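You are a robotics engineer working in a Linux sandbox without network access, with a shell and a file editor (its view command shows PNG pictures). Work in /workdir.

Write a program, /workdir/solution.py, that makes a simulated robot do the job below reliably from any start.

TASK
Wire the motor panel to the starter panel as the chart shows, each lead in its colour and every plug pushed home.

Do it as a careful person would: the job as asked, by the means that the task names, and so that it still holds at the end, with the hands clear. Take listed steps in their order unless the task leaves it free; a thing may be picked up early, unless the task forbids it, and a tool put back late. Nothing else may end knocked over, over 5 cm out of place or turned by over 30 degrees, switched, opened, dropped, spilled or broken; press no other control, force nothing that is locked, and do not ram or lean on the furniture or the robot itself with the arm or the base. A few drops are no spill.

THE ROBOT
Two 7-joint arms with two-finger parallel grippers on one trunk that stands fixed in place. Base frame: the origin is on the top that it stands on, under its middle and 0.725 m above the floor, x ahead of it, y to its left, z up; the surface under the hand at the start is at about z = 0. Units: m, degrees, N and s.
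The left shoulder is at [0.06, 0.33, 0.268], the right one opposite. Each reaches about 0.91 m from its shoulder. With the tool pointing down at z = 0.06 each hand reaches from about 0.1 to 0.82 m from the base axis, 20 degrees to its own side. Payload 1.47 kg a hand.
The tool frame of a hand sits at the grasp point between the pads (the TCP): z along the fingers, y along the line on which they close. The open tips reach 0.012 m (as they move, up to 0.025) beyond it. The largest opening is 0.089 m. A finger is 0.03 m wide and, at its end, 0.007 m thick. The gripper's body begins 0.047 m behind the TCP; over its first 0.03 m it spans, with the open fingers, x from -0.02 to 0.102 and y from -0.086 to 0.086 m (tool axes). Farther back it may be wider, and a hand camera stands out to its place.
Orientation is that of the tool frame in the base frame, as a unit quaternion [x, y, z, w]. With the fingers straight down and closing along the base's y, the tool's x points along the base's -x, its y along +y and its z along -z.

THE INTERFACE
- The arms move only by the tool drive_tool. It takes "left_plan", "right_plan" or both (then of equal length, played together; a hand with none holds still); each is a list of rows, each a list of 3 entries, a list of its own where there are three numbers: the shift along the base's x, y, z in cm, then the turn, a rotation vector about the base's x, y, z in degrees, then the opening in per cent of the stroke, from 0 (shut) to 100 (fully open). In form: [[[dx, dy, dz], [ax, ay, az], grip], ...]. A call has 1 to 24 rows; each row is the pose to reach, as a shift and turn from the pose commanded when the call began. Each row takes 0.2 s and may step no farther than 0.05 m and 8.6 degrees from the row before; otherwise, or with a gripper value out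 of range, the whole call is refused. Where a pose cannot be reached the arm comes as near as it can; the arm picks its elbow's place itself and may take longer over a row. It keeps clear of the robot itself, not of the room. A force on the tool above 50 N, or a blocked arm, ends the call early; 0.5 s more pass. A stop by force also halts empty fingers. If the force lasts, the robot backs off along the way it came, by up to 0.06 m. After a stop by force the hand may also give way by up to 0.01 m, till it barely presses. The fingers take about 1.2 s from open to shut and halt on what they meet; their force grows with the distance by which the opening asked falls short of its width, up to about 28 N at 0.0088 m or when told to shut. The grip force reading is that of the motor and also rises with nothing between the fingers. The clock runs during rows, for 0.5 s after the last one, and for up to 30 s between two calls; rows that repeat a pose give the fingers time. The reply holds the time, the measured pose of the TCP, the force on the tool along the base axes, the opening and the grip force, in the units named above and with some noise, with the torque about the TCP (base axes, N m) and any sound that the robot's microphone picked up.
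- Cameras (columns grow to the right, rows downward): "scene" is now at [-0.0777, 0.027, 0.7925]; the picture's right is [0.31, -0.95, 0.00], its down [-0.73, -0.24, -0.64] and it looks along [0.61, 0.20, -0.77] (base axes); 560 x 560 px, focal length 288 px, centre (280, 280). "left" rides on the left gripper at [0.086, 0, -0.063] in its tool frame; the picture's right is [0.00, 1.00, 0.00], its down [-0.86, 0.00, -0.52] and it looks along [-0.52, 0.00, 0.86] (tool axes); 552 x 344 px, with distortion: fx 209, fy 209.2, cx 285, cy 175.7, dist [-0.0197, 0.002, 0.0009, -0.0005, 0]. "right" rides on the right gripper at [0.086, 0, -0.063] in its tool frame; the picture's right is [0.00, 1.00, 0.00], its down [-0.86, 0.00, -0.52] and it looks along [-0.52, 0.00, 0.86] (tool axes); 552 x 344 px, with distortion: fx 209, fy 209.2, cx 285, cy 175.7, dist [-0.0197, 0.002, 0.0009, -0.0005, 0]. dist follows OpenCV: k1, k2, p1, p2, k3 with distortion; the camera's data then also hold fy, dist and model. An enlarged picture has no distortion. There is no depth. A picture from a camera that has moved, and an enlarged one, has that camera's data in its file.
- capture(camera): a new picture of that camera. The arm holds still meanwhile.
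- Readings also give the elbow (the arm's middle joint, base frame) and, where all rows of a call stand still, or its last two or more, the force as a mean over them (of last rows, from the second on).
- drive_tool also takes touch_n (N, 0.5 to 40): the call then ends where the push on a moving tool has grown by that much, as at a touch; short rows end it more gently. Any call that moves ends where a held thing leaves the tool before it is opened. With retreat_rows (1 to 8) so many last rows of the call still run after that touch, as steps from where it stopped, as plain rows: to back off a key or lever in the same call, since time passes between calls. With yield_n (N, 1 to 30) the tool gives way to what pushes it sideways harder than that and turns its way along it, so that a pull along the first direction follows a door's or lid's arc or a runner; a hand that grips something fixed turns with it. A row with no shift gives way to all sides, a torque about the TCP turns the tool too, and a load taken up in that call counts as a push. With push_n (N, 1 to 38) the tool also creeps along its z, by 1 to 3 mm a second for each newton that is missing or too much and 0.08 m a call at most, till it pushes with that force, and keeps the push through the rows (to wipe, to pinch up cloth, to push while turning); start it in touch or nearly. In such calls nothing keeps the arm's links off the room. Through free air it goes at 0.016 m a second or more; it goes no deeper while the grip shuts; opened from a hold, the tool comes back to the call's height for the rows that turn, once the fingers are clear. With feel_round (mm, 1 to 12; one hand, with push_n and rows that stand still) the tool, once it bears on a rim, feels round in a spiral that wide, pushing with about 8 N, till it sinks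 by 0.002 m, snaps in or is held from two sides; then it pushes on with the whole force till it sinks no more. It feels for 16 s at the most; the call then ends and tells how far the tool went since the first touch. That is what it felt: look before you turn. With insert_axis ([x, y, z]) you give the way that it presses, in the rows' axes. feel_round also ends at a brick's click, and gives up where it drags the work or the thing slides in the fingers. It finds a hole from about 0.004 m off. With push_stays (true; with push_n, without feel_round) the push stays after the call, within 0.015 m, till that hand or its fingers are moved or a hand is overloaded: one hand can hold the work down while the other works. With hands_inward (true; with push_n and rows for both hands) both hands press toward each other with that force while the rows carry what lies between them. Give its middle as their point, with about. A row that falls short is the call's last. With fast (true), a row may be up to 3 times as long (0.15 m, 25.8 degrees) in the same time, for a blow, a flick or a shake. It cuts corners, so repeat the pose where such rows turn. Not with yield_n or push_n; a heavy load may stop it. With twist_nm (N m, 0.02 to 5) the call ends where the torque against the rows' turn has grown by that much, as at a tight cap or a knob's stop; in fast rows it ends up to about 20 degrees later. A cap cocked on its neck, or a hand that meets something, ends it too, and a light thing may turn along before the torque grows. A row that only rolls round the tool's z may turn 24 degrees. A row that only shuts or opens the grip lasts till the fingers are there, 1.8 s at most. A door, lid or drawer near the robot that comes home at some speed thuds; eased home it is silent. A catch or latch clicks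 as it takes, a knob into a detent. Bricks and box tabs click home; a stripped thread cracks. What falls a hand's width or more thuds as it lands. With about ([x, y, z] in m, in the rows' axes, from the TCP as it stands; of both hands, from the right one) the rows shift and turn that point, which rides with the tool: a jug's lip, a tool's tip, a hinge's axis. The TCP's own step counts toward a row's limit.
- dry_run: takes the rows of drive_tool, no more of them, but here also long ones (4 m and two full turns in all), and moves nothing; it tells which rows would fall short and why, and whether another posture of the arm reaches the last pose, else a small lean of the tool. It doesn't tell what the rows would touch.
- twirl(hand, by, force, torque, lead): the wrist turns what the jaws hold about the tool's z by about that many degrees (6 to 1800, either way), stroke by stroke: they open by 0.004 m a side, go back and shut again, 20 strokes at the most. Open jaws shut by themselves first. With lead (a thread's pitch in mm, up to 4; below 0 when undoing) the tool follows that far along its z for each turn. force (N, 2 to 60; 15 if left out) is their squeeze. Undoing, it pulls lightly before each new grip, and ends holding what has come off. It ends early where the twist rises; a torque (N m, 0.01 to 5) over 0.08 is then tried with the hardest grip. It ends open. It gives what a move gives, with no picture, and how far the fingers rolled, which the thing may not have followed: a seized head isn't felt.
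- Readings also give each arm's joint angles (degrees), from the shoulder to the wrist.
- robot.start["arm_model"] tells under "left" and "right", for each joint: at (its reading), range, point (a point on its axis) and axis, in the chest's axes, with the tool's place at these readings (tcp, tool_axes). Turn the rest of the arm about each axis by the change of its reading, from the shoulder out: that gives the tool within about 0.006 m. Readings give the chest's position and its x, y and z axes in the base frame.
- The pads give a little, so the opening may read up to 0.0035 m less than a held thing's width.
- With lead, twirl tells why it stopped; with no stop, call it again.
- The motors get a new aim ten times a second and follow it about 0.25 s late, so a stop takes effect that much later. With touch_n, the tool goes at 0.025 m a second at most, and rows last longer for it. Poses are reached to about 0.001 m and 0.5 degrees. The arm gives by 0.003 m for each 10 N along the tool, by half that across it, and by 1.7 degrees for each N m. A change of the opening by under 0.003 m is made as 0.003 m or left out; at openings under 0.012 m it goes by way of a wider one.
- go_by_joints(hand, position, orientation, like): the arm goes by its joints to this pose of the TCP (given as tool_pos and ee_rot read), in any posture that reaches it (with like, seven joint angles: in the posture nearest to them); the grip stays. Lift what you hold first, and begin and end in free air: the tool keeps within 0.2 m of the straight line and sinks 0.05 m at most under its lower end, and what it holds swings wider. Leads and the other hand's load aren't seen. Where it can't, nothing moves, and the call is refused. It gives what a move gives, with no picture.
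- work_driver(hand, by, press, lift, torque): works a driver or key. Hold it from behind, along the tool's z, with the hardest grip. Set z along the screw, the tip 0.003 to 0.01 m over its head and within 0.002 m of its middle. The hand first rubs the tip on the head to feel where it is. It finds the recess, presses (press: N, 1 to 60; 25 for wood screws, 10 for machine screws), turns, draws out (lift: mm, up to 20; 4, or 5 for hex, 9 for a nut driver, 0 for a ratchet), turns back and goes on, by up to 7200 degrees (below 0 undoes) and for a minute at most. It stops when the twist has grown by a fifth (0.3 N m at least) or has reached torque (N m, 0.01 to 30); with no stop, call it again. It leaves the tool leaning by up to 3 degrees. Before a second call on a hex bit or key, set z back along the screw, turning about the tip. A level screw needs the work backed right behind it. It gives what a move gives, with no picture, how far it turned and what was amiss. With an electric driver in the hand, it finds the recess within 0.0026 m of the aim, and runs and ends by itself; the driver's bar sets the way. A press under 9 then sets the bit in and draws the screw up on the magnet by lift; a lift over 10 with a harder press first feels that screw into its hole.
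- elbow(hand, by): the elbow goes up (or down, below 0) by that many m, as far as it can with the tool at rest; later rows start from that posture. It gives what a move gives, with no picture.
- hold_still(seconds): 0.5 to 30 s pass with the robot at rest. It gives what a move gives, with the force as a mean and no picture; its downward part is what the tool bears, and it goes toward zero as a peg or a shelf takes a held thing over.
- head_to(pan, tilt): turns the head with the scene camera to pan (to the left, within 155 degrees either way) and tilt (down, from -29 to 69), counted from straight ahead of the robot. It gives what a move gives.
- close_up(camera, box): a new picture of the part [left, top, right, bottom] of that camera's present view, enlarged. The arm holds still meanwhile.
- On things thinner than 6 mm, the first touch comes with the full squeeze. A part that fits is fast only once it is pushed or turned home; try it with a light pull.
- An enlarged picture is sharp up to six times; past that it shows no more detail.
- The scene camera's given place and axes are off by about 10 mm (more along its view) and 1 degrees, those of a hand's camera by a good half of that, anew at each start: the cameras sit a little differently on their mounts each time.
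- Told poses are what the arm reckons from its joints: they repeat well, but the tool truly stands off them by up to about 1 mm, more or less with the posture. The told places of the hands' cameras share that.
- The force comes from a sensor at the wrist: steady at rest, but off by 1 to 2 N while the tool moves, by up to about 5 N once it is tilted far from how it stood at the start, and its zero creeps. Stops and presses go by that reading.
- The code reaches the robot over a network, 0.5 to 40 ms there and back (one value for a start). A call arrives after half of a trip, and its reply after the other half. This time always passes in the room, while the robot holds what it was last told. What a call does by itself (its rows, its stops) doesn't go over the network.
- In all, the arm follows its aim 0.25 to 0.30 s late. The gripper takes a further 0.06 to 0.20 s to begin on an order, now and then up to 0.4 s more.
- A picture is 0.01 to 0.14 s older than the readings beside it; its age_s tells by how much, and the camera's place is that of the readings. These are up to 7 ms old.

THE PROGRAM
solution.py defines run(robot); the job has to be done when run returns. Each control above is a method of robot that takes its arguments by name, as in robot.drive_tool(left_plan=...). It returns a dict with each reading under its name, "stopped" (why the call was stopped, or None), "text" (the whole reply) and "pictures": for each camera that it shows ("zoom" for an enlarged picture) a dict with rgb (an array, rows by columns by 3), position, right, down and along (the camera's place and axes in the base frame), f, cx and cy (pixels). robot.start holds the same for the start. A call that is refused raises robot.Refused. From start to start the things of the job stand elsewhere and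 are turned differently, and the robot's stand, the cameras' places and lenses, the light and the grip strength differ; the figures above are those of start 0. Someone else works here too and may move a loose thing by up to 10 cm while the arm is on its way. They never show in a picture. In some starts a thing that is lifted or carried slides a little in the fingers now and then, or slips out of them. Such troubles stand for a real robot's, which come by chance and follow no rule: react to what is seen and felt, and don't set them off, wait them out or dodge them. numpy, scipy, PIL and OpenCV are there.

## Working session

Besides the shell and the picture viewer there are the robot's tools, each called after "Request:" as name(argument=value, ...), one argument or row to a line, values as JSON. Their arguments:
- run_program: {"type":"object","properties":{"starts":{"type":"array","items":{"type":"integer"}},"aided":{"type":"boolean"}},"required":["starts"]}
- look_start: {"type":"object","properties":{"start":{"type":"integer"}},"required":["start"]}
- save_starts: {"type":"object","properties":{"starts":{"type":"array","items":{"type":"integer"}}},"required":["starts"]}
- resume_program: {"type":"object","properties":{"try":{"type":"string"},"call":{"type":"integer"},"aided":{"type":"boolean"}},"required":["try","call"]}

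Start 0 reads:
clock: 0.0
left_tool_pos: [0.3485, 0.3042, 0.3467]
left_ee_rot: [0.001, 1.0, 0.0, 0.001]
left_contact_force: [0.0, 0.0, 0.0]
left_torque: [0.0, 0.0, 0.0]
left_gripper_width: 0.0888
left_gripper_force: 0.0
left_joint angles: [38.7, -40.8, -22.1, 129.2, -14.3, 89.4, -158.3]
left_elbow: [-0.0479, 0.4418, 0.5219]
right_tool_pos: [0.3912, 0.0147, 0.3731]
right_ee_rot: [0.0, 1.0, 0.0, 0.0]
right_contact_force: [0.0, 0.0, 0.0]
right_torque: [0.0, 0.0, 0.0]
right_gripper_width: 0.0888
right_gripper_force: 0.0
right_joint angles: [42.0, 0.7, 4.2, 92.3, 0.0, 87.0, -133.8]
right_elbow: [0.0991, -0.29, 0.5599]
chest position: [0.0001, -0.0002, 0.2678]
chest axes: [[1.0, 0.0, 0.0], [0.0, 1.0, 0.0], [0.0, 0.0, 1.0]]
head pan, tilt: [18.2, 50.0]
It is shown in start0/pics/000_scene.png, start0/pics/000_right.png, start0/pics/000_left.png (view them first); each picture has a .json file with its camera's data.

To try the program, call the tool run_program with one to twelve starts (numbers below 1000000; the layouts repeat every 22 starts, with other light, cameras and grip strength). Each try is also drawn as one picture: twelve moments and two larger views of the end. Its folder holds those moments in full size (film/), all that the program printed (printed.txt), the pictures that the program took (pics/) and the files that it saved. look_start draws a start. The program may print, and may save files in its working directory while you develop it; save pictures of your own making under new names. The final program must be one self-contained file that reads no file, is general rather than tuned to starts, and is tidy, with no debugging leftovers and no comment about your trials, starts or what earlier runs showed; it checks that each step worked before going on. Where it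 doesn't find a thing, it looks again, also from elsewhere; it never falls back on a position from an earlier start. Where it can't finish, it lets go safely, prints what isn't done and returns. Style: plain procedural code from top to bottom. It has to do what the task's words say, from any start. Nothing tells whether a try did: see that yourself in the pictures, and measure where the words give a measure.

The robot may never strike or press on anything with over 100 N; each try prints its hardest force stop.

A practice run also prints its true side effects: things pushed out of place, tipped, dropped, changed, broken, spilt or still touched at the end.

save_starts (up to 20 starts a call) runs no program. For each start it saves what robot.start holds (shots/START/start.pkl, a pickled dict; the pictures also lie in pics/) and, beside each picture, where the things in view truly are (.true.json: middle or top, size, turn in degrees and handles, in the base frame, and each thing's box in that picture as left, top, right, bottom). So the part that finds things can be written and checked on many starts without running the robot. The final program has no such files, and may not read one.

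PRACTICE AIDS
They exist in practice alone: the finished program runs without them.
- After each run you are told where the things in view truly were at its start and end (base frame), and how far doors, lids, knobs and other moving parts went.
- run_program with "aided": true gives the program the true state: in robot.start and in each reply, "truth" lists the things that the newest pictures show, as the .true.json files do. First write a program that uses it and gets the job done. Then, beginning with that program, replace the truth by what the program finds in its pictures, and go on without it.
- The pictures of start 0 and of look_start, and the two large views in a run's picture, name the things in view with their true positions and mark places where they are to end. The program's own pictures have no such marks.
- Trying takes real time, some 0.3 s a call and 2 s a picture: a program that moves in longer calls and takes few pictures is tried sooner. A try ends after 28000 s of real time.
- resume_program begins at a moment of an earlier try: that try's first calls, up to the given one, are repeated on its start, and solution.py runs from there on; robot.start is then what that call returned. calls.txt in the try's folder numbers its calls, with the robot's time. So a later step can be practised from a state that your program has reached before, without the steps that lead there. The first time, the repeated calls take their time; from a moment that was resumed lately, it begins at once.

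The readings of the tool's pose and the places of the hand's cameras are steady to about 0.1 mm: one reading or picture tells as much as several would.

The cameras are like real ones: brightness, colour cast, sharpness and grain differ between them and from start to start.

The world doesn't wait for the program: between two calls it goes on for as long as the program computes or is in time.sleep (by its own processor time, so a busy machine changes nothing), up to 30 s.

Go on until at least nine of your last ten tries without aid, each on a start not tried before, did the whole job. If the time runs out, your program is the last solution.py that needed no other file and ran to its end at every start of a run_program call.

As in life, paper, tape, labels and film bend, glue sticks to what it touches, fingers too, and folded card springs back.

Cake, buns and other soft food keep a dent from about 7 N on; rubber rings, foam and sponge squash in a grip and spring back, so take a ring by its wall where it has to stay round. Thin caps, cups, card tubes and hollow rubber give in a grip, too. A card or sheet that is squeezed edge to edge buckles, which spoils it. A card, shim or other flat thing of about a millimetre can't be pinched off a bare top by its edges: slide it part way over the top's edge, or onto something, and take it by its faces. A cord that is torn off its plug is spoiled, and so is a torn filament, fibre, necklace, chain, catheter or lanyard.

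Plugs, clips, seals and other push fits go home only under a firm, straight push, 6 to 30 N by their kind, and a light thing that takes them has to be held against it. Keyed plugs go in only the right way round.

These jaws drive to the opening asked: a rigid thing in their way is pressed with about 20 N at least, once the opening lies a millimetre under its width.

```bash
cd /workdir; ls -laR . | head -50; for f in start0/pics/*.json; do echo $f; cat $f; echo; done; nproc; free -g; python3 -c "import cv2, scipy, numpy; print(cv2.__version__, scipy.__version__, numpy.__version__)"
```

```text
.:
total 16
drwxr-xr-x  4 agent agent 4096 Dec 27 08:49 .
drwxr-xr-x 22 root  root  4096 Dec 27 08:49 ..
drwxr-xr-x  2 agent agent 4096 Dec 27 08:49 pics
drwxr-xr-x  3 agent agent 4096 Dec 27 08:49 start0

./pics:
total 8
drwxr-xr-x 2 agent agent 4096 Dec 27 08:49 .
drwxr-xr-x 4 agent agent 4096 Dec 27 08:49 ..

./start0:
total 12
drwxr-xr-x 3 agent agent 4096 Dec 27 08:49 .
drwxr-xr-x 4 agent agent 4096 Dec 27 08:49 ..
drwxr-xr-x 2 agent agent 4096 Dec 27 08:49 pics

./start0/pics:
total 1168
drwxr-xr-x 2 agent agent   4096 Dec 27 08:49 .
drwxr-xr-x 3 agent agent   4096 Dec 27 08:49 ..
-rw-r--r-- 1 agent agent    270 Jan  1  1970 000_left.json
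-rw-r--r-- 1 agent agent 300763 Jan  1  1970 000_left.png
-rw-r--r-- 1 agent agent    272 Jan  1  1970 000_right.json
-rw-r--r-- 1 agent agent 313374 Jan  1  1970 000_right.png
-rw-r--r-- 1 agent agent    196 Jan  1  1970 000_scene.json
-rw-r--r-- 1 agent agent 556302 Jan  1  1970 000_scene.png
start0/pics/000_left.json
{"position": [0.2619, 0.304, 0.4094], "right": [0.0015, 1.0, 0.0018], "down": [0.855, -0.0022, 0.5186], "along": [0.5186, 0.0008, -0.855], "f": 209.0, "cx": 285.0, "cy": 175.7, "fy": 209.2, "dist": [-0.0197, 0.002, 0.0009, -0.0005, 0], "model": "radial", "age_s": 0.042}
start0/pics/000_right.json
{"position": [0.305, 0.0151, 0.436], "right": [-0.0001, 1.0, 0.0019], "down": [0.8555, -0.0008, 0.5177], "along": [0.5177, 0.0017, -0.8555], "f": 209.0, "cx": 285.0, "cy": 175.7, "fy": 209.2, "dist": [-0.0197, 0.002, 0.0009, -0.0005, 0], "model": "radial", "age_s": 0.018}
start0/pics/000_scene.json
{"position": [-0.0777, 0.027, 0.7925], "right": [0.3122, -0.95, 0.0], "down": [-0.7283, -0.2393, -0.6422], "along": [0.6101, 0.2005, -0.7666], "f": 287.9, "cx": 280.0, "cy": 280.0, "age_s": 0.032}
2
               total        used        free      shared  buff/cache   available
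Mem:               3           0           3           0           0           3
Swap:              0           0           0
4.12.0 1.16.1 2.3.5
```

View /workdir/start0/pics/000_scene.png

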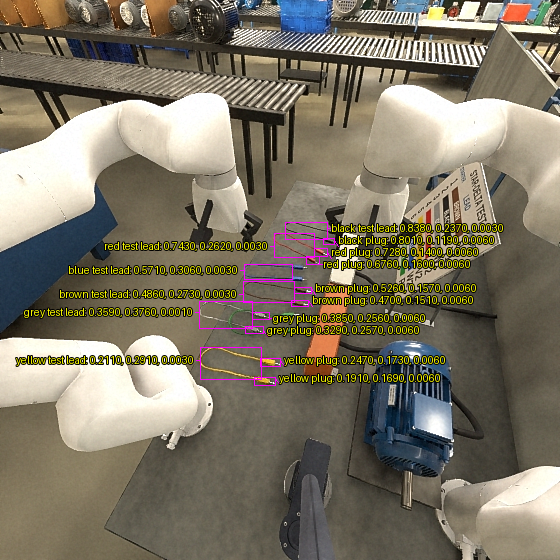

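View /workdir/start0/pics/000_right.png

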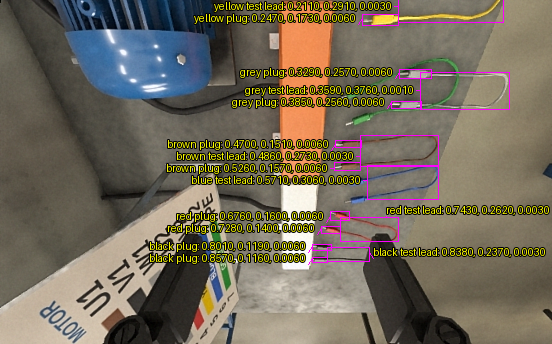

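View /workdir/start0/pics/000_left.png

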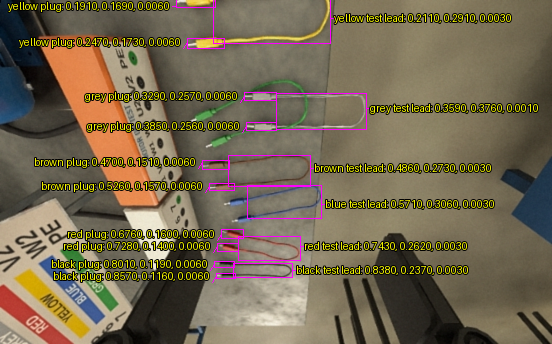

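Request:
save_starts(
  starts=[0,1,2,3,4,5,6,7,8,9,10,11,12,13,14,15,16,17,18,19],
)

```text
shots/0: start.pkl, pics/000_scene.true.json, pics/000_right.true.json, pics/000_left.true.json
shots/1: start.pkl, pics/000_scene.true.json, pics/000_right.true.json, pics/000_left.true.json
shots/2: start.pkl, pics/000_scene.true.json, pics/000_right.true.json, pics/000_left.true.json
shots/3: start.pkl, pics/000_scene.true.json, pics/000_right.true.json, pics/000_left.true.json
shots/4: start.pkl, pics/000_scene.true.json, pics/000_right.true.json, pics/000_left.true.json
shots/5: start.pkl, pics/000_scene.true.json, pics/000_right.true.json, pics/000_left.true.json
shots/6: start.pkl, pics/000_scene.true.json, pics/000_right.true.json, pics/000_left.true.json
shots/7: start.pkl, pics/000_scene.true.json, pics/000_right.true.json, pics/000_left.true.json
shots/8: start.pkl, pics/000_scene.true.json, pics/000_right.true.json, pics/000_left.true.json
shots/9: start.pkl, pics/000_scene.true.json, pics/000_right.true.json, pics/000_left.true.json
shots/10: start.pkl, pics/000_scene.true.json, pics/000_right.true.json, pics/000_left.true.json
shots/11: start.pkl, pics/000_scene.true.json, pics/000_right.true.json, pics/000_left.true.json
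shots/12: start.pkl, pics/000_scene.true.json, pics/000_right.true.json, pics/000_left.true.json
shots/13: start.pkl, pics/000_scene.true.json, pics/000_right.true.json, pics/000_left.true.json
shots/14: start.pkl, pics/000_scene.true.json, pics/000_right.true.json, pics/000_left.true.json
shots/15: start.pkl, pics/000_scene.true.json, pics/000_right.true.json, pics/000_left.true.json
shots/16: start.pkl, pics/000_scene.true.json, pics/000_right.true.json, pics/000_left.true.json
shots/17: start.pkl, pics/000_scene.true.json, pics/000_right.true.json, pics/000_left.true.json
shots/18: start.pkl, pics/000_scene.true.json, pics/000_right.true.json, pics/000_left.true.json
shots/19: start.pkl, pics/000_scene.true.json, pics/000_right.true.json, pics/000_left.true.json
```

Request:
look_start(
  start=1,
)

```text
clock: 0.0
left_tool_pos: [0.2441, 0.6855, 0.3936]
left_ee_rot: [0.0, 1.0, 0.0, 0.0]
left_contact_force: [0.0, 0.0, 0.0]
left_torque: [0.0, 0.0, 0.0]
left_gripper_width: 0.0888
left_gripper_force: 0.1
left_joint angles: [-86.2, -14.8, 19.6, 104.1, 4.9, 89.8, 112.8]
left_elbow: [0.0759, 0.3022, 0.5641]
right_tool_pos: [0.4631, -0.0055, 0.3035]
right_ee_rot: [0.001, 1.0, -0.001, 0.0]
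right_contact_force: [0.0, 0.0, 0.0]
right_torque: [0.0, 0.0, 0.0]
right_gripper_width: 0.0888
right_gripper_force: 0.0
right_joint angles: [27.4, 7.7, 12.4, 95.4, -1.7, 77.1, -139.9]
right_elbow: [0.135, -0.2782, 0.5512]
chest position: [0.0001, 0.0001, 0.2679]
chest axes: [[1.0, 0.0, 0.0], [0.0, 1.0, 0.0], [0.0, 0.0, 1.0]]
head pan, tilt: [16.4, 53.0]
pictures: runs/002_start1/pics/000_scene.png, runs/002_start1/pics/000_right.png, runs/002_start1/pics/000_left.png
```

Request:
save_starts(
  starts=[20,21,22,23],
)

```text
shots/20: start.pkl, pics/000_scene.true.json, pics/000_right.true.json, pics/000_left.true.json
shots/21: start.pkl, pics/000_scene.true.json, pics/000_right.true.json, pics/000_left.true.json
shots/22: start.pkl, pics/000_scene.true.json, pics/000_right.true.json, pics/000_left.true.json
shots/23: start.pkl, pics/000_scene.true.json, pics/000_right.true.json, pics/000_left.true.json
```

```bash
cd /workdir; ls -R shots/0; cat shots/0/pics/000_scene.true.json; python3 -c "
import pickle
d=pickle.load(open('shots/0/start.pkl','rb'))
for k,v in d.items():
    if k!='pictures': print(k,':',v)
print({k:list(v.keys()) for k,v in d['pictures'].items()})
"
```

```text
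shots/0:
pics
start.pkl

shots/0/pics:
000_left.json
000_left.png
000_left.true.json
000_right.json
000_right.png
000_right.true.json
000_scene.json
000_scene.png
000_scene.true.json
{"time_s": 0.0, "things": [{"name": "brown test lead", "centre": [0.486, 0.273, 0.003], "corners": [[0.503, 0.345, 0.002], [0.459, 0.344, 0.002], [0.467, 0.178, 0.006], [0.523, 0.184, 0.006]], "top_z": 0.006, "box": [243, 281, 294, 302]}, {"name": "brown plug", "centre": [0.526, 0.157, 0.006], "size": [0.012, 0.012, 0.058], "yaw": -175.0, "tilt": 90, "foot_top_z": [0.0, 0.013], "box": [294, 287, 311, 293]}, {"name": "brown plug", "centre": [0.47, 0.151, 0.006], "size": [0.012, 0.012, 0.058], "yaw": -175.0, "tilt": 90, "foot_top_z": [0.0, 0.013], "box": [291, 300, 308, 306]}, {"name": "black test lead", "centre": [0.838, 0.237, 0.003], "corners": [[0.827, 0.314, 0.002], [0.804, 0.146, 0.006], [0.857, 0.143, 0.006], [0.867, 0.305, 0.002]], "top_z": 0.006, "box": [285, 222, 327, 239]}, {"name": "black plug", "centre": [0.857, 0.116, 0.006], "size": [0.012, 0.012, 0.058], "yaw": -180.0, "tilt": 90, "foot_top_z": [0.0, 0.013]}, {"name": "black plug", "centre": [0.801, 0.119, 0.006], "size": [0.012, 0.012, 0.058], "yaw": 173.0, "tilt": 90, "foot_top_z": [0.0, 0.013], "box": [323, 238, 334, 244]}, {"name": "grey test lead", "centre": [0.359, 0.376, 0.001], "corners": [[0.381, 0.449, -0.006], [0.335, 0.448, -0.005], [0.33, 0.284, 0.006], [0.386, 0.283, 0.006]], "top_z": 0.006, "box": [199, 301, 252, 328]}, {"name": "grey plug", "centre": [0.385, 0.256, 0.006], "size": [0.012, 0.012, 0.058], "yaw": 179.0, "tilt": 90, "foot_top_z": [0.0, 0.013], "box": [252, 312, 269, 319]}, {"name": "grey plug", "centre": [0.329, 0.257, 0.006], "size": [0.012, 0.012, 0.058], "yaw": 179.0, "tilt": 90, "foot_top_z": [0.0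, 0.013], "box": [245, 326, 263, 333]}, {"name": "red test lead", "centre": [0.743, 0.262, 0.003], "corners": [[0.745, 0.336, 0.002], [0.686, 0.185, 0.006], [0.737, 0.166, 0.006], [0.785, 0.321, 0.002]], "top_z": 0.006, "box": [274, 233, 314, 257]}, {"name": "red plug", "centre": [0.728, 0.14, 0.006], "size": [0.012, 0.012, 0.058], "yaw": 161.0, "tilt": 90, "foot_top_z": [0.0, 0.013], "box": [314, 248, 327, 256]}, {"name": "red plug", "centre": [0.676, 0.16, 0.006], "size": [0.012, 0.012, 0.058], "yaw": 158.0, "tilt": 90, "foot_top_z": [0.0, 0.013], "box": [306, 256, 319, 264]}, {"name": "yellow test lead", "centre": [0.211, 0.291, 0.003], "corners": [[0.228, 0.36, 0.002], [0.182, 0.359, 0.002], [0.189, 0.196, 0.006], [0.245, 0.2, 0.006]], "top_z": 0.006, "box": [200, 347, 261, 379]}, {"name": "yellow plug", "centre": [0.247, 0.173, 0.006], "size": [0.012, 0.012, 0.058], "yaw": -176.0, "tilt": 90, "foot_top_z": [0.0, 0.013], "box": [260, 358, 280, 366]}, {"name": "yellow plug", "centre": [0.191, 0.169, 0.006], "size": [0.012, 0.012, 0.058], "yaw": -176.0, "tilt": 90, "foot_top_z": [0.0, 0.013], "box": [254, 377, 275, 385]}, {"name": "blue test lead", "centre": [0.571, 0.306, 0.003], "corners": [[0.575, 0.382, 0.002], [0.53, 0.37, 0.002], [0.564, 0.209, 0.006], [0.619, 0.222, 0.006]], "top_z": 0.006, "box": [244, 264, 292, 279]}]}stopped : None
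text : clock: 0.0
left_tool_pos: [0.3485, 0.3042, 0.3467]
left_ee_rot: [0.001, 1.0, 0.0, 0.001]
left_contact_force: [0.0, 0.0, 0.0]
left_torque: [0.0, 0.0, 0.0]
left_gripper_width: 0.0888
left_gripper_force: 0.0
left_joint angles: [38.7, -40.8, -22.1, 129.2, -14.3, 89.4, -158.3]
left_elbow: [-0.0479, 0.4418, 0.5219]
right_tool_pos: [0.3912, 0.0147, 0.3731]
right_ee_rot: [0.0, 1.0, 0.0, 0.0]
right_contact_force: [0.0, 0.0, 0.0]
right_torque: [0.0, 0.0, 0.0]
right_gripper_width: 0.0888
right_gripper_force: 0.0
right_joint angles: [42.0, 0.7, 4.2, 92.3, 0.0, 87.0, -133.8]
right_elbow: [0.0991, -0.29, 0.5599]
chest position: [0.0001, -0.0002, 0.2678]
chest axes: [[1.0, 0.0, 0.0], [0.0, 1.0, 0.0], [0.0, 0.0, 1.0]]
head pan, tilt: [18.2, 50.0]
clock : 0.0
left_tool_pos : [0.3485, 0.3042, 0.3467]
left_ee_rot : [0.001, 1.0, 0.0, 0.001]
left_contact_force : [0.0, 0.0, 0.0]
left_torque : [0.0, 0.0, 0.0]
left_gripper_width : 0.0888
left_gripper_force : 0.0
left_joint angles : [38.7, -40.8, -22.1, 129.2, -14.3, 89.4, -158.3]
left_elbow : [-0.0479, 0.4418, 0.5219]
right_tool_pos : [0.3912, 0.0147, 0.3731]
right_ee_rot : [0.0, 1.0, 0.0, 0.0]
right_contact_force : [0.0, 0.0, 0.0]
right_torque : [0.0, 0.0, 0.0]
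right_gripper_width : 0.0888
right_gripper_force : 0.0
right_joint angles : [42.0, 0.7, 4.2, 92.3, 0.0, 87.0, -133.8]
right_elbow : [0.0991, -0.29, 0.5599]
chest position : [0.0001, -0.0002, 0.2678]
chest axes : [[1.0, 0.0, 0.0], [0.0, 1.0, 0.0], [0.0, 0.0, 1.0]]
head pan, tilt : [18.2, 50.0]
arm_model : {'left': {'at': [38.73, -40.76, -22.09, 129.18, -14.27, 89.37, -158.32], 'range': [[-175.0, 175.0], [-116.0, 118.0], [-175.0, 175.0], [-3.0, 181.0], [-175.0, 175.0], [-95.0, 178.0], [-175.0, 175.0]], 'point': [[0.06, 0.33, 0.0], [0.06, 0.33, 0.0], [-0.0892, 0.4497, 0.222], [-0.0481, 0.442, 0.2537], [0.2776, 0.3323, 0.3256], [0.2776, 0.3323, 0.3256], [0.3484, 0.3042, 0.2287]], 'axis': [[0.0, 0.0, -1.0], [0.6256, 0.7801, 0.0], [0.5093, -0.4085, -0.7575], [0.3575, 0.9011, -0.2455], [-0.9286, 0.371, 0.0096], [0.3711, 0.9286, 0.0011], [-0.0017, -0.0005, 1.0]], 'slides': [False, False, False, False, False, False, False], 'tcp': [0.3486, 0.3043, 0.0789], 'tool_axes': [[-1.0, 0.0017, -0.0017], [0.0017, 1.0, 0.0005], [0.0017, 0.0005, -1.0]]}, 'right': {'at': [41.96, 0.67, 4.2, 92.33, -0.04, 86.97, -133.83], 'range': [[-175.0, 175.0], [-116.0, 118.0], [-175.0, 175.0], [-3.0, 181.0], [-175.0, 175.0], [-95.0, 178.0], [-175.0, 175.0]], 'point': [[0.06, -0.33, 0.0], [0.06, -0.33, 0.0], [0.0625, -0.3277, 0.293], [0.0989, -0.2898, 0.2924], [0.3387, -0.0403, 0.3519], [0.3387, -0.0403, 0.3519], [0.3913, 0.0146, 0.2549]], 'axis': [[0.0, 0.0, 1.0], [-0.6686, 0.7436, 0.0], [0.0087, 0.0078, 0.9999], [-0.7213, 0.6926, 0.0009], [0.6917, 0.7203, -0.0523], [-0.7213, 0.6926, 0.0001], [0.0004, 0.0005, -1.0]], 'slides': [False, False, False, False, False, False, False], 'tcp': [0.3914, 0.0147, 0.1051], 'tool_axes': [[-1.0, 0.0001, -0.0004], [0.0001, 1.0, 0.0005], [0.0004, 0.0005, -1.0]]}}
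{'scene': ['position', 'right', 'down', 'along', 'f', 'cx', 'cy', 'age_s', 'rgb'], 'right': ['position', 'right', 'down', 'along', 'f', 'cx', 'cy', 'fy', 'dist', 'model', 'age_s', 'rgb'], 'left': ['position', 'right', 'down', 'along', 'f', 'cx', 'cy', 'fy', 'dist', 'model', 'age_s', 'rgb']}
```

View /workdir/runs/002_start1/pics/000_scene.png

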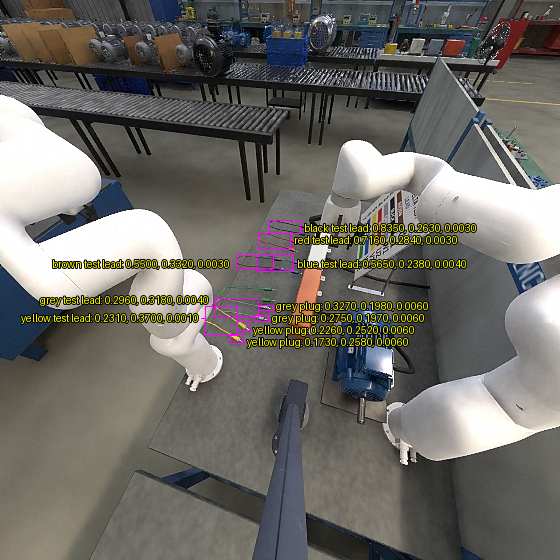

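```bash
cd /workdir; mkdir -p tmp; cat > tmp/mont.py <<'E'
import pickle, numpy as np, cv2
for cam in ['scene','left','right']:
    ims=[]
    for s in range(24):
        d=pickle.load(open(f'shots/{s}/start.pkl','rb'))
        im=d['pictures'][cam]['rgb'][:,:,::-1].copy()
        if cam=='scene':
            print(s,d['left_tool_pos'],d['right_tool_pos'],d['head pan, tilt'],d['pictures']['scene']['position'],im.shape, d['pictures']['left']['rgb'].shape,d['pictures']['left']['f'],d['chest position'])
            im=cv2.resize(im[130:480,130:500],None,fx=1.3,fy=1.3,interpolation=cv2.INTER_CUBIC)
        cv2.putText(im,str(s),(5,25),0,0.9,(0,0,255),2)
        ims.append(im)
    for k in range(2):
        cv2.imwrite(f'tmp/m_{cam}{k}.png',np.vstack([np.hstack(ims[k*12+r*4:k*12+r*4+4]) for r in range(3)]))
E
python3 tmp/mont.py; python3 - <<'E'
import json
for s in range(24):
    names=set()
    for c in ['scene','left','right']:
        for t in json.load(open(f'/workdir/shots/{s}/pics/000_{c}.true.json'))['things']: names.add(t['name'])
    print(s,sorted(names))
E
```

```text
0 [0.3485, 0.3042, 0.3467] [0.3912, 0.0147, 0.3731] [18.2, 50.0] [-0.0777  0.027   0.7925] (560, 560, 3) (344, 552, 3) 209.0 [0.0001, -0.0002, 0.2678]
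1 [0.2441, 0.6855, 0.3936] [0.4631, -0.0055, 0.3035] [16.4, 53.0] [-0.0801  0.0235  0.7882] (560, 560, 3) (344, 552, 3) 209.0 [0.0001, 0.0001, 0.2679]
2 [0.3584, 0.2928, 0.3273] [0.4628, -0.0041, 0.3665] [20.7, 58.4] [-0.0885  0.027   0.7807] (560, 560, 3) (344, 552, 3) 209.0 [0.0001, -0.0001, 0.2681]
3 [0.3438, 0.3092, 0.3634] [0.3188, -0.0335, 0.3829] [22.8, 58.8] [-0.0884  0.0301  0.7771] (560, 560, 3) (344, 552, 3) 209.0 [0.0001, -0.0002, 0.268]
4 [0.4424, 0.413, 0.3084] [0.3914, -0.0292, 0.3227] [19.3, 54.3] [-0.083   0.027   0.7862] (560, 560, 3) (344, 552, 3) 209.0 [-0.0001, 0.0001, 0.268]
5 [0.3474, 0.3047, 0.3622] [0.3888, -0.0471, 0.333] [21.9, 55.5] [-0.0857  0.03    0.7845] (560, 560, 3) (344, 552, 3) 209.0 [0.0001, 0.0001, 0.268]
6 [0.3964, 0.3671, 0.4006] [0.4623, -0.0215, 0.3361] [26.1, 55.6] [-0.0881  0.0352  0.7844] (560, 560, 3) (344, 552, 3) 209.0 [-0.0, -0.0001, 0.2679]
7 [0.3364, 0.3179, 0.3899] [0.3864, -0.0622, 0.342] [22.4, 57.7] [-0.0885  0.0294  0.7815] (560, 560, 3) (344, 552, 3) 209.0 [-0.0, -0.0, 0.2679]
8 [0.363, 0.2872, 0.3509] [0.4625, 0.014, 0.3208] [25.8, 53.7] [-0.0858  0.0358  0.7872] (560, 560, 3) (344, 552, 3) 209.0 [0.0, -0.0, 0.2681]
9 [0.2995, 0.2525, 0.4031] [0.4626, 0.0064, 0.3251] [15.7, 59.6] [-0.088   0.0201  0.779 ] (560, 560, 3) (344, 552, 3) 209.0 [-0.0001, 0.0, 0.2679]
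10 [0.3709, 0.2761, 0.303] [0.4597, -0.0482, 0.3622] [17.3, 53.4] [-0.081   0.0246  0.7876] (560, 560, 3) (344, 552, 3) 209.0 [0.0, -0.0, 0.2682]
11 [0.4615, 0.3608, 0.3014] [0.5154, -0.0497, 0.3419] [18.5, 61.4] [-0.0914  0.0229  0.7767] (560, 560, 3) (344, 552, 3) 209.0 [0.0001, 0.0002, 0.2681]
12 [0.4395, 0.4244, 0.3967] [0.3916, 0.0, 0.3815] [18.6, 53.5] [-0.0818  0.0263  0.7873] (560, 560, 3) (344, 552, 3) 209.0 [-0.0, 0.0, 0.2678]
13 [0.3379, 0.3167, 0.3979] [0.3891, -0.0424, 0.321] [21.6, 58.5] [-0.0891  0.0282  0.7805] (560, 560, 3) (344, 552, 3) 209.0 [0.0001, -0.0, 0.268]
14 [0.358, 0.2943, 0.3685] [0.3914, 0.0114, 0.3781] [24.2, 56.5] [-0.0881  0.0322  0.7832] (560, 560, 3) (344, 552, 3) 209.0 [-0.0001, -0.0, 0.268]
15 [0.3539, 0.3855, 0.3839] [0.3917, 0.0032, 0.3775] [20.6, 58.7] [-0.0889  0.0267  0.7802] (560, 560, 3) (344, 552, 3) 209.0 [-0.0, -0.0001, 0.2679]
16 [0.3493, 0.3031, 0.3657] [0.4618, -0.0306, 0.3991] [16.9, 57.1] [-0.0853  0.0227  0.7824] (560, 560, 3) (344, 552, 3) 209.0 [-0.0001, -0.0001, 0.268]
17 [0.3641, 0.2862, 0.3493] [0.4569, -0.0774, 0.3872] [22.0, 58.0] [-0.0888  0.0288  0.7811] (560, 560, 3) (344, 552, 3) 209.0 [0.0, -0.0001, 0.268]
18 [0.3993, 0.2933, 0.3432] [0.4628, -0.0025, 0.3281] [22.3, 58.4] [-0.0894  0.029   0.7806] (560, 560, 3) (344, 552, 3) 209.0 [0.0001, -0.0, 0.268]
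19 [0.4228, 0.4228, 0.3615] [0.3189, -0.0303, 0.3839] [29.9, 56.8] [-0.0919  0.0391  0.7828] (560, 560, 3) (344, 552, 3) 209.0 [-0.0001, -0.0001, 0.2679]
20 [0.3903, 0.4303, 0.3306] [0.4631, 0.0135, 0.3197] [23.4, 53.5] [-0.0842  0.0329  0.7874] (560, 560, 3) (344, 552, 3) 209.0 [-0.0, -0.0, 0.2681]
21 [0.4057, 0.3782, 0.2968] [0.463, 0.0078, 0.3435] [25.0, 55.4] [-0.0872  0.0339  0.7848] (560, 560, 3) (344, 552, 3) 209.0 [0.0001, 0.0002, 0.2681]
22 [0.3616, 0.3671, 0.3286] [0.3188, -0.0296, 0.399] [20.0, 53.8] [-0.0827  0.028   0.7869] (560, 560, 3) (344, 552, 3) 209.0 [0.0, 0.0, 0.268]
23 [0.4002, 0.313, 0.3793] [0.4628, -0.0062, 0.344] [21.1, 54.1] [-0.0836  0.0295  0.7865] (560, 560, 3) (344, 552, 3) 209.0 [0.0001, -0.0001, 0.268]
0 ['black plug', 'black test lead', 'blue test lead', 'brown plug', 'brown test lead', 'grey plug', 'grey test lead', 'red plug', 'red test lead', 'yellow plug', 'yellow test lead']
1 ['black plug', 'black test lead', 'blue test lead', 'brown plug', 'brown test lead', 'grey plug', 'grey test lead', 'red plug', 'red test lead', 'yellow plug', 'yellow test lead']
2 ['black plug', 'black test lead', 'blue test lead', 'brown plug', 'brown test lead', 'grey plug', 'grey test lead', 'red plug', 'red test lead', 'yellow plug', 'yellow test lead']
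3 ['black plug', 'black test lead', 'blue test lead', 'brown plug', 'brown test lead', 'grey plug', 'grey test lead', 'red plug', 'red test lead', 'yellow plug', 'yellow test lead']
4 ['black plug', 'black test lead', 'blue test lead', 'brown plug', 'brown test lead', 'grey plug', 'grey test lead', 'red plug', 'red test lead', 'yellow plug', 'yellow test lead']
5 ['black plug', 'black test lead', 'blue test lead', 'brown plug', 'brown test lead', 'grey plug', 'grey test lead', 'red plug', 'red test lead', 'yellow plug', 'yellow test lead']
6 ['black plug', 'black test lead', 'blue test lead', 'brown plug', 'brown test lead', 'grey plug', 'grey test lead', 'red plug', 'red test lead', 'yellow plug', 'yellow test lead']
7 ['black plug', 'black test lead', 'blue test lead', 'brown plug', 'brown test lead', 'grey plug', 'grey test lead', 'red plug', 'red test lead', 'yellow plug', 'yellow test lead']
8 ['black plug', 'black test lead', 'blue test lead', 'brown plug', 'brown test lead', 'grey plug', 'grey test lead', 'red plug', 'red test lead', 'yellow plug', 'yellow test lead']
9 ['black plug', 'black test lead', 'blue test lead', 'brown plug', 'brown test lead', 'grey plug', 'grey test lead', 'red plug', 'red test lead', 'yellow plug', 'yellow test lead']
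10 ['black plug', 'black test lead', 'blue test lead', 'brown plug', 'brown test lead', 'grey plug', 'grey test lead', 'red plug', 'red test lead', 'yellow plug', 'yellow test lead']
11 ['black plug', 'black test lead', 'blue test lead', 'brown plug', 'brown test lead', 'grey plug', 'grey test lead', 'red plug', 'red test lead', 'yellow plug', 'yellow test lead']
12 ['black plug', 'black test lead', 'blue test lead', 'brown plug', 'brown test lead', 'grey plug', 'grey test lead', 'red plug', 'red test lead', 'yellow plug', 'yellow test lead']
13 ['black plug', 'black test lead', 'blue test lead', 'brown plug', 'brown test lead', 'grey plug', 'grey test lead', 'red plug', 'red test lead', 'yellow plug', 'yellow test lead']
14 ['black plug', 'black test lead', 'blue test lead', 'brown plug', 'brown test lead', 'grey plug', 'grey test lead', 'red plug', 'red test lead', 'yellow plug', 'yellow test lead']
15 ['black plug', 'black test lead', 'blue test lead', 'brown plug', 'brown test lead', 'grey plug', 'grey test lead', 'red plug', 'red test lead', 'yellow plug', 'yellow test lead']
16 ['black plug', 'black test lead', 'blue test lead', 'brown plug', 'brown test lead', 'grey plug', 'grey test lead', 'red plug', 'red test lead', 'yellow plug', 'yellow test lead']
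17 ['black plug', 'black test lead', 'blue test lead', 'brown plug', 'brown test lead', 'grey plug', 'grey test lead', 'red plug', 'red test lead', 'yellow plug', 'yellow test lead']
18 ['black plug', 'black test lead', 'blue test lead', 'brown plug', 'brown test lead', 'grey plug', 'grey test lead', 'red plug', 'red test lead', 'yellow plug', 'yellow test lead']
19 ['black plug', 'black test lead', 'blue plug', 'blue test lead', 'brown plug', 'brown test lead', 'grey plug', 'grey test lead', 'red plug', 'red test lead', 'yellow plug', 'yellow test lead']
20 ['black plug', 'black test lead', 'blue test lead', 'brown plug', 'brown test lead', 'grey plug', 'grey test lead', 'red plug', 'red test lead', 'yellow plug', 'yellow test lead']
21 ['black plug', 'black test lead', 'blue test lead', 'brown plug', 'brown test lead', 'grey plug', 'grey test lead', 'red plug', 'red test lead', 'yellow plug', 'yellow test lead']
22 ['black plug', 'black test lead', 'blue test lead', 'brown plug', 'brown test lead', 'grey plug', 'grey test lead', 'red plug', 'red test lead', 'yellow plug', 'yellow test lead']
23 ['black plug', 'black test lead', 'blue test lead', 'brown plug', 'brown test lead', 'grey plug', 'grey test lead', 'red plug', 'red test lead', 'yellow plug', 'yellow test lead']
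```

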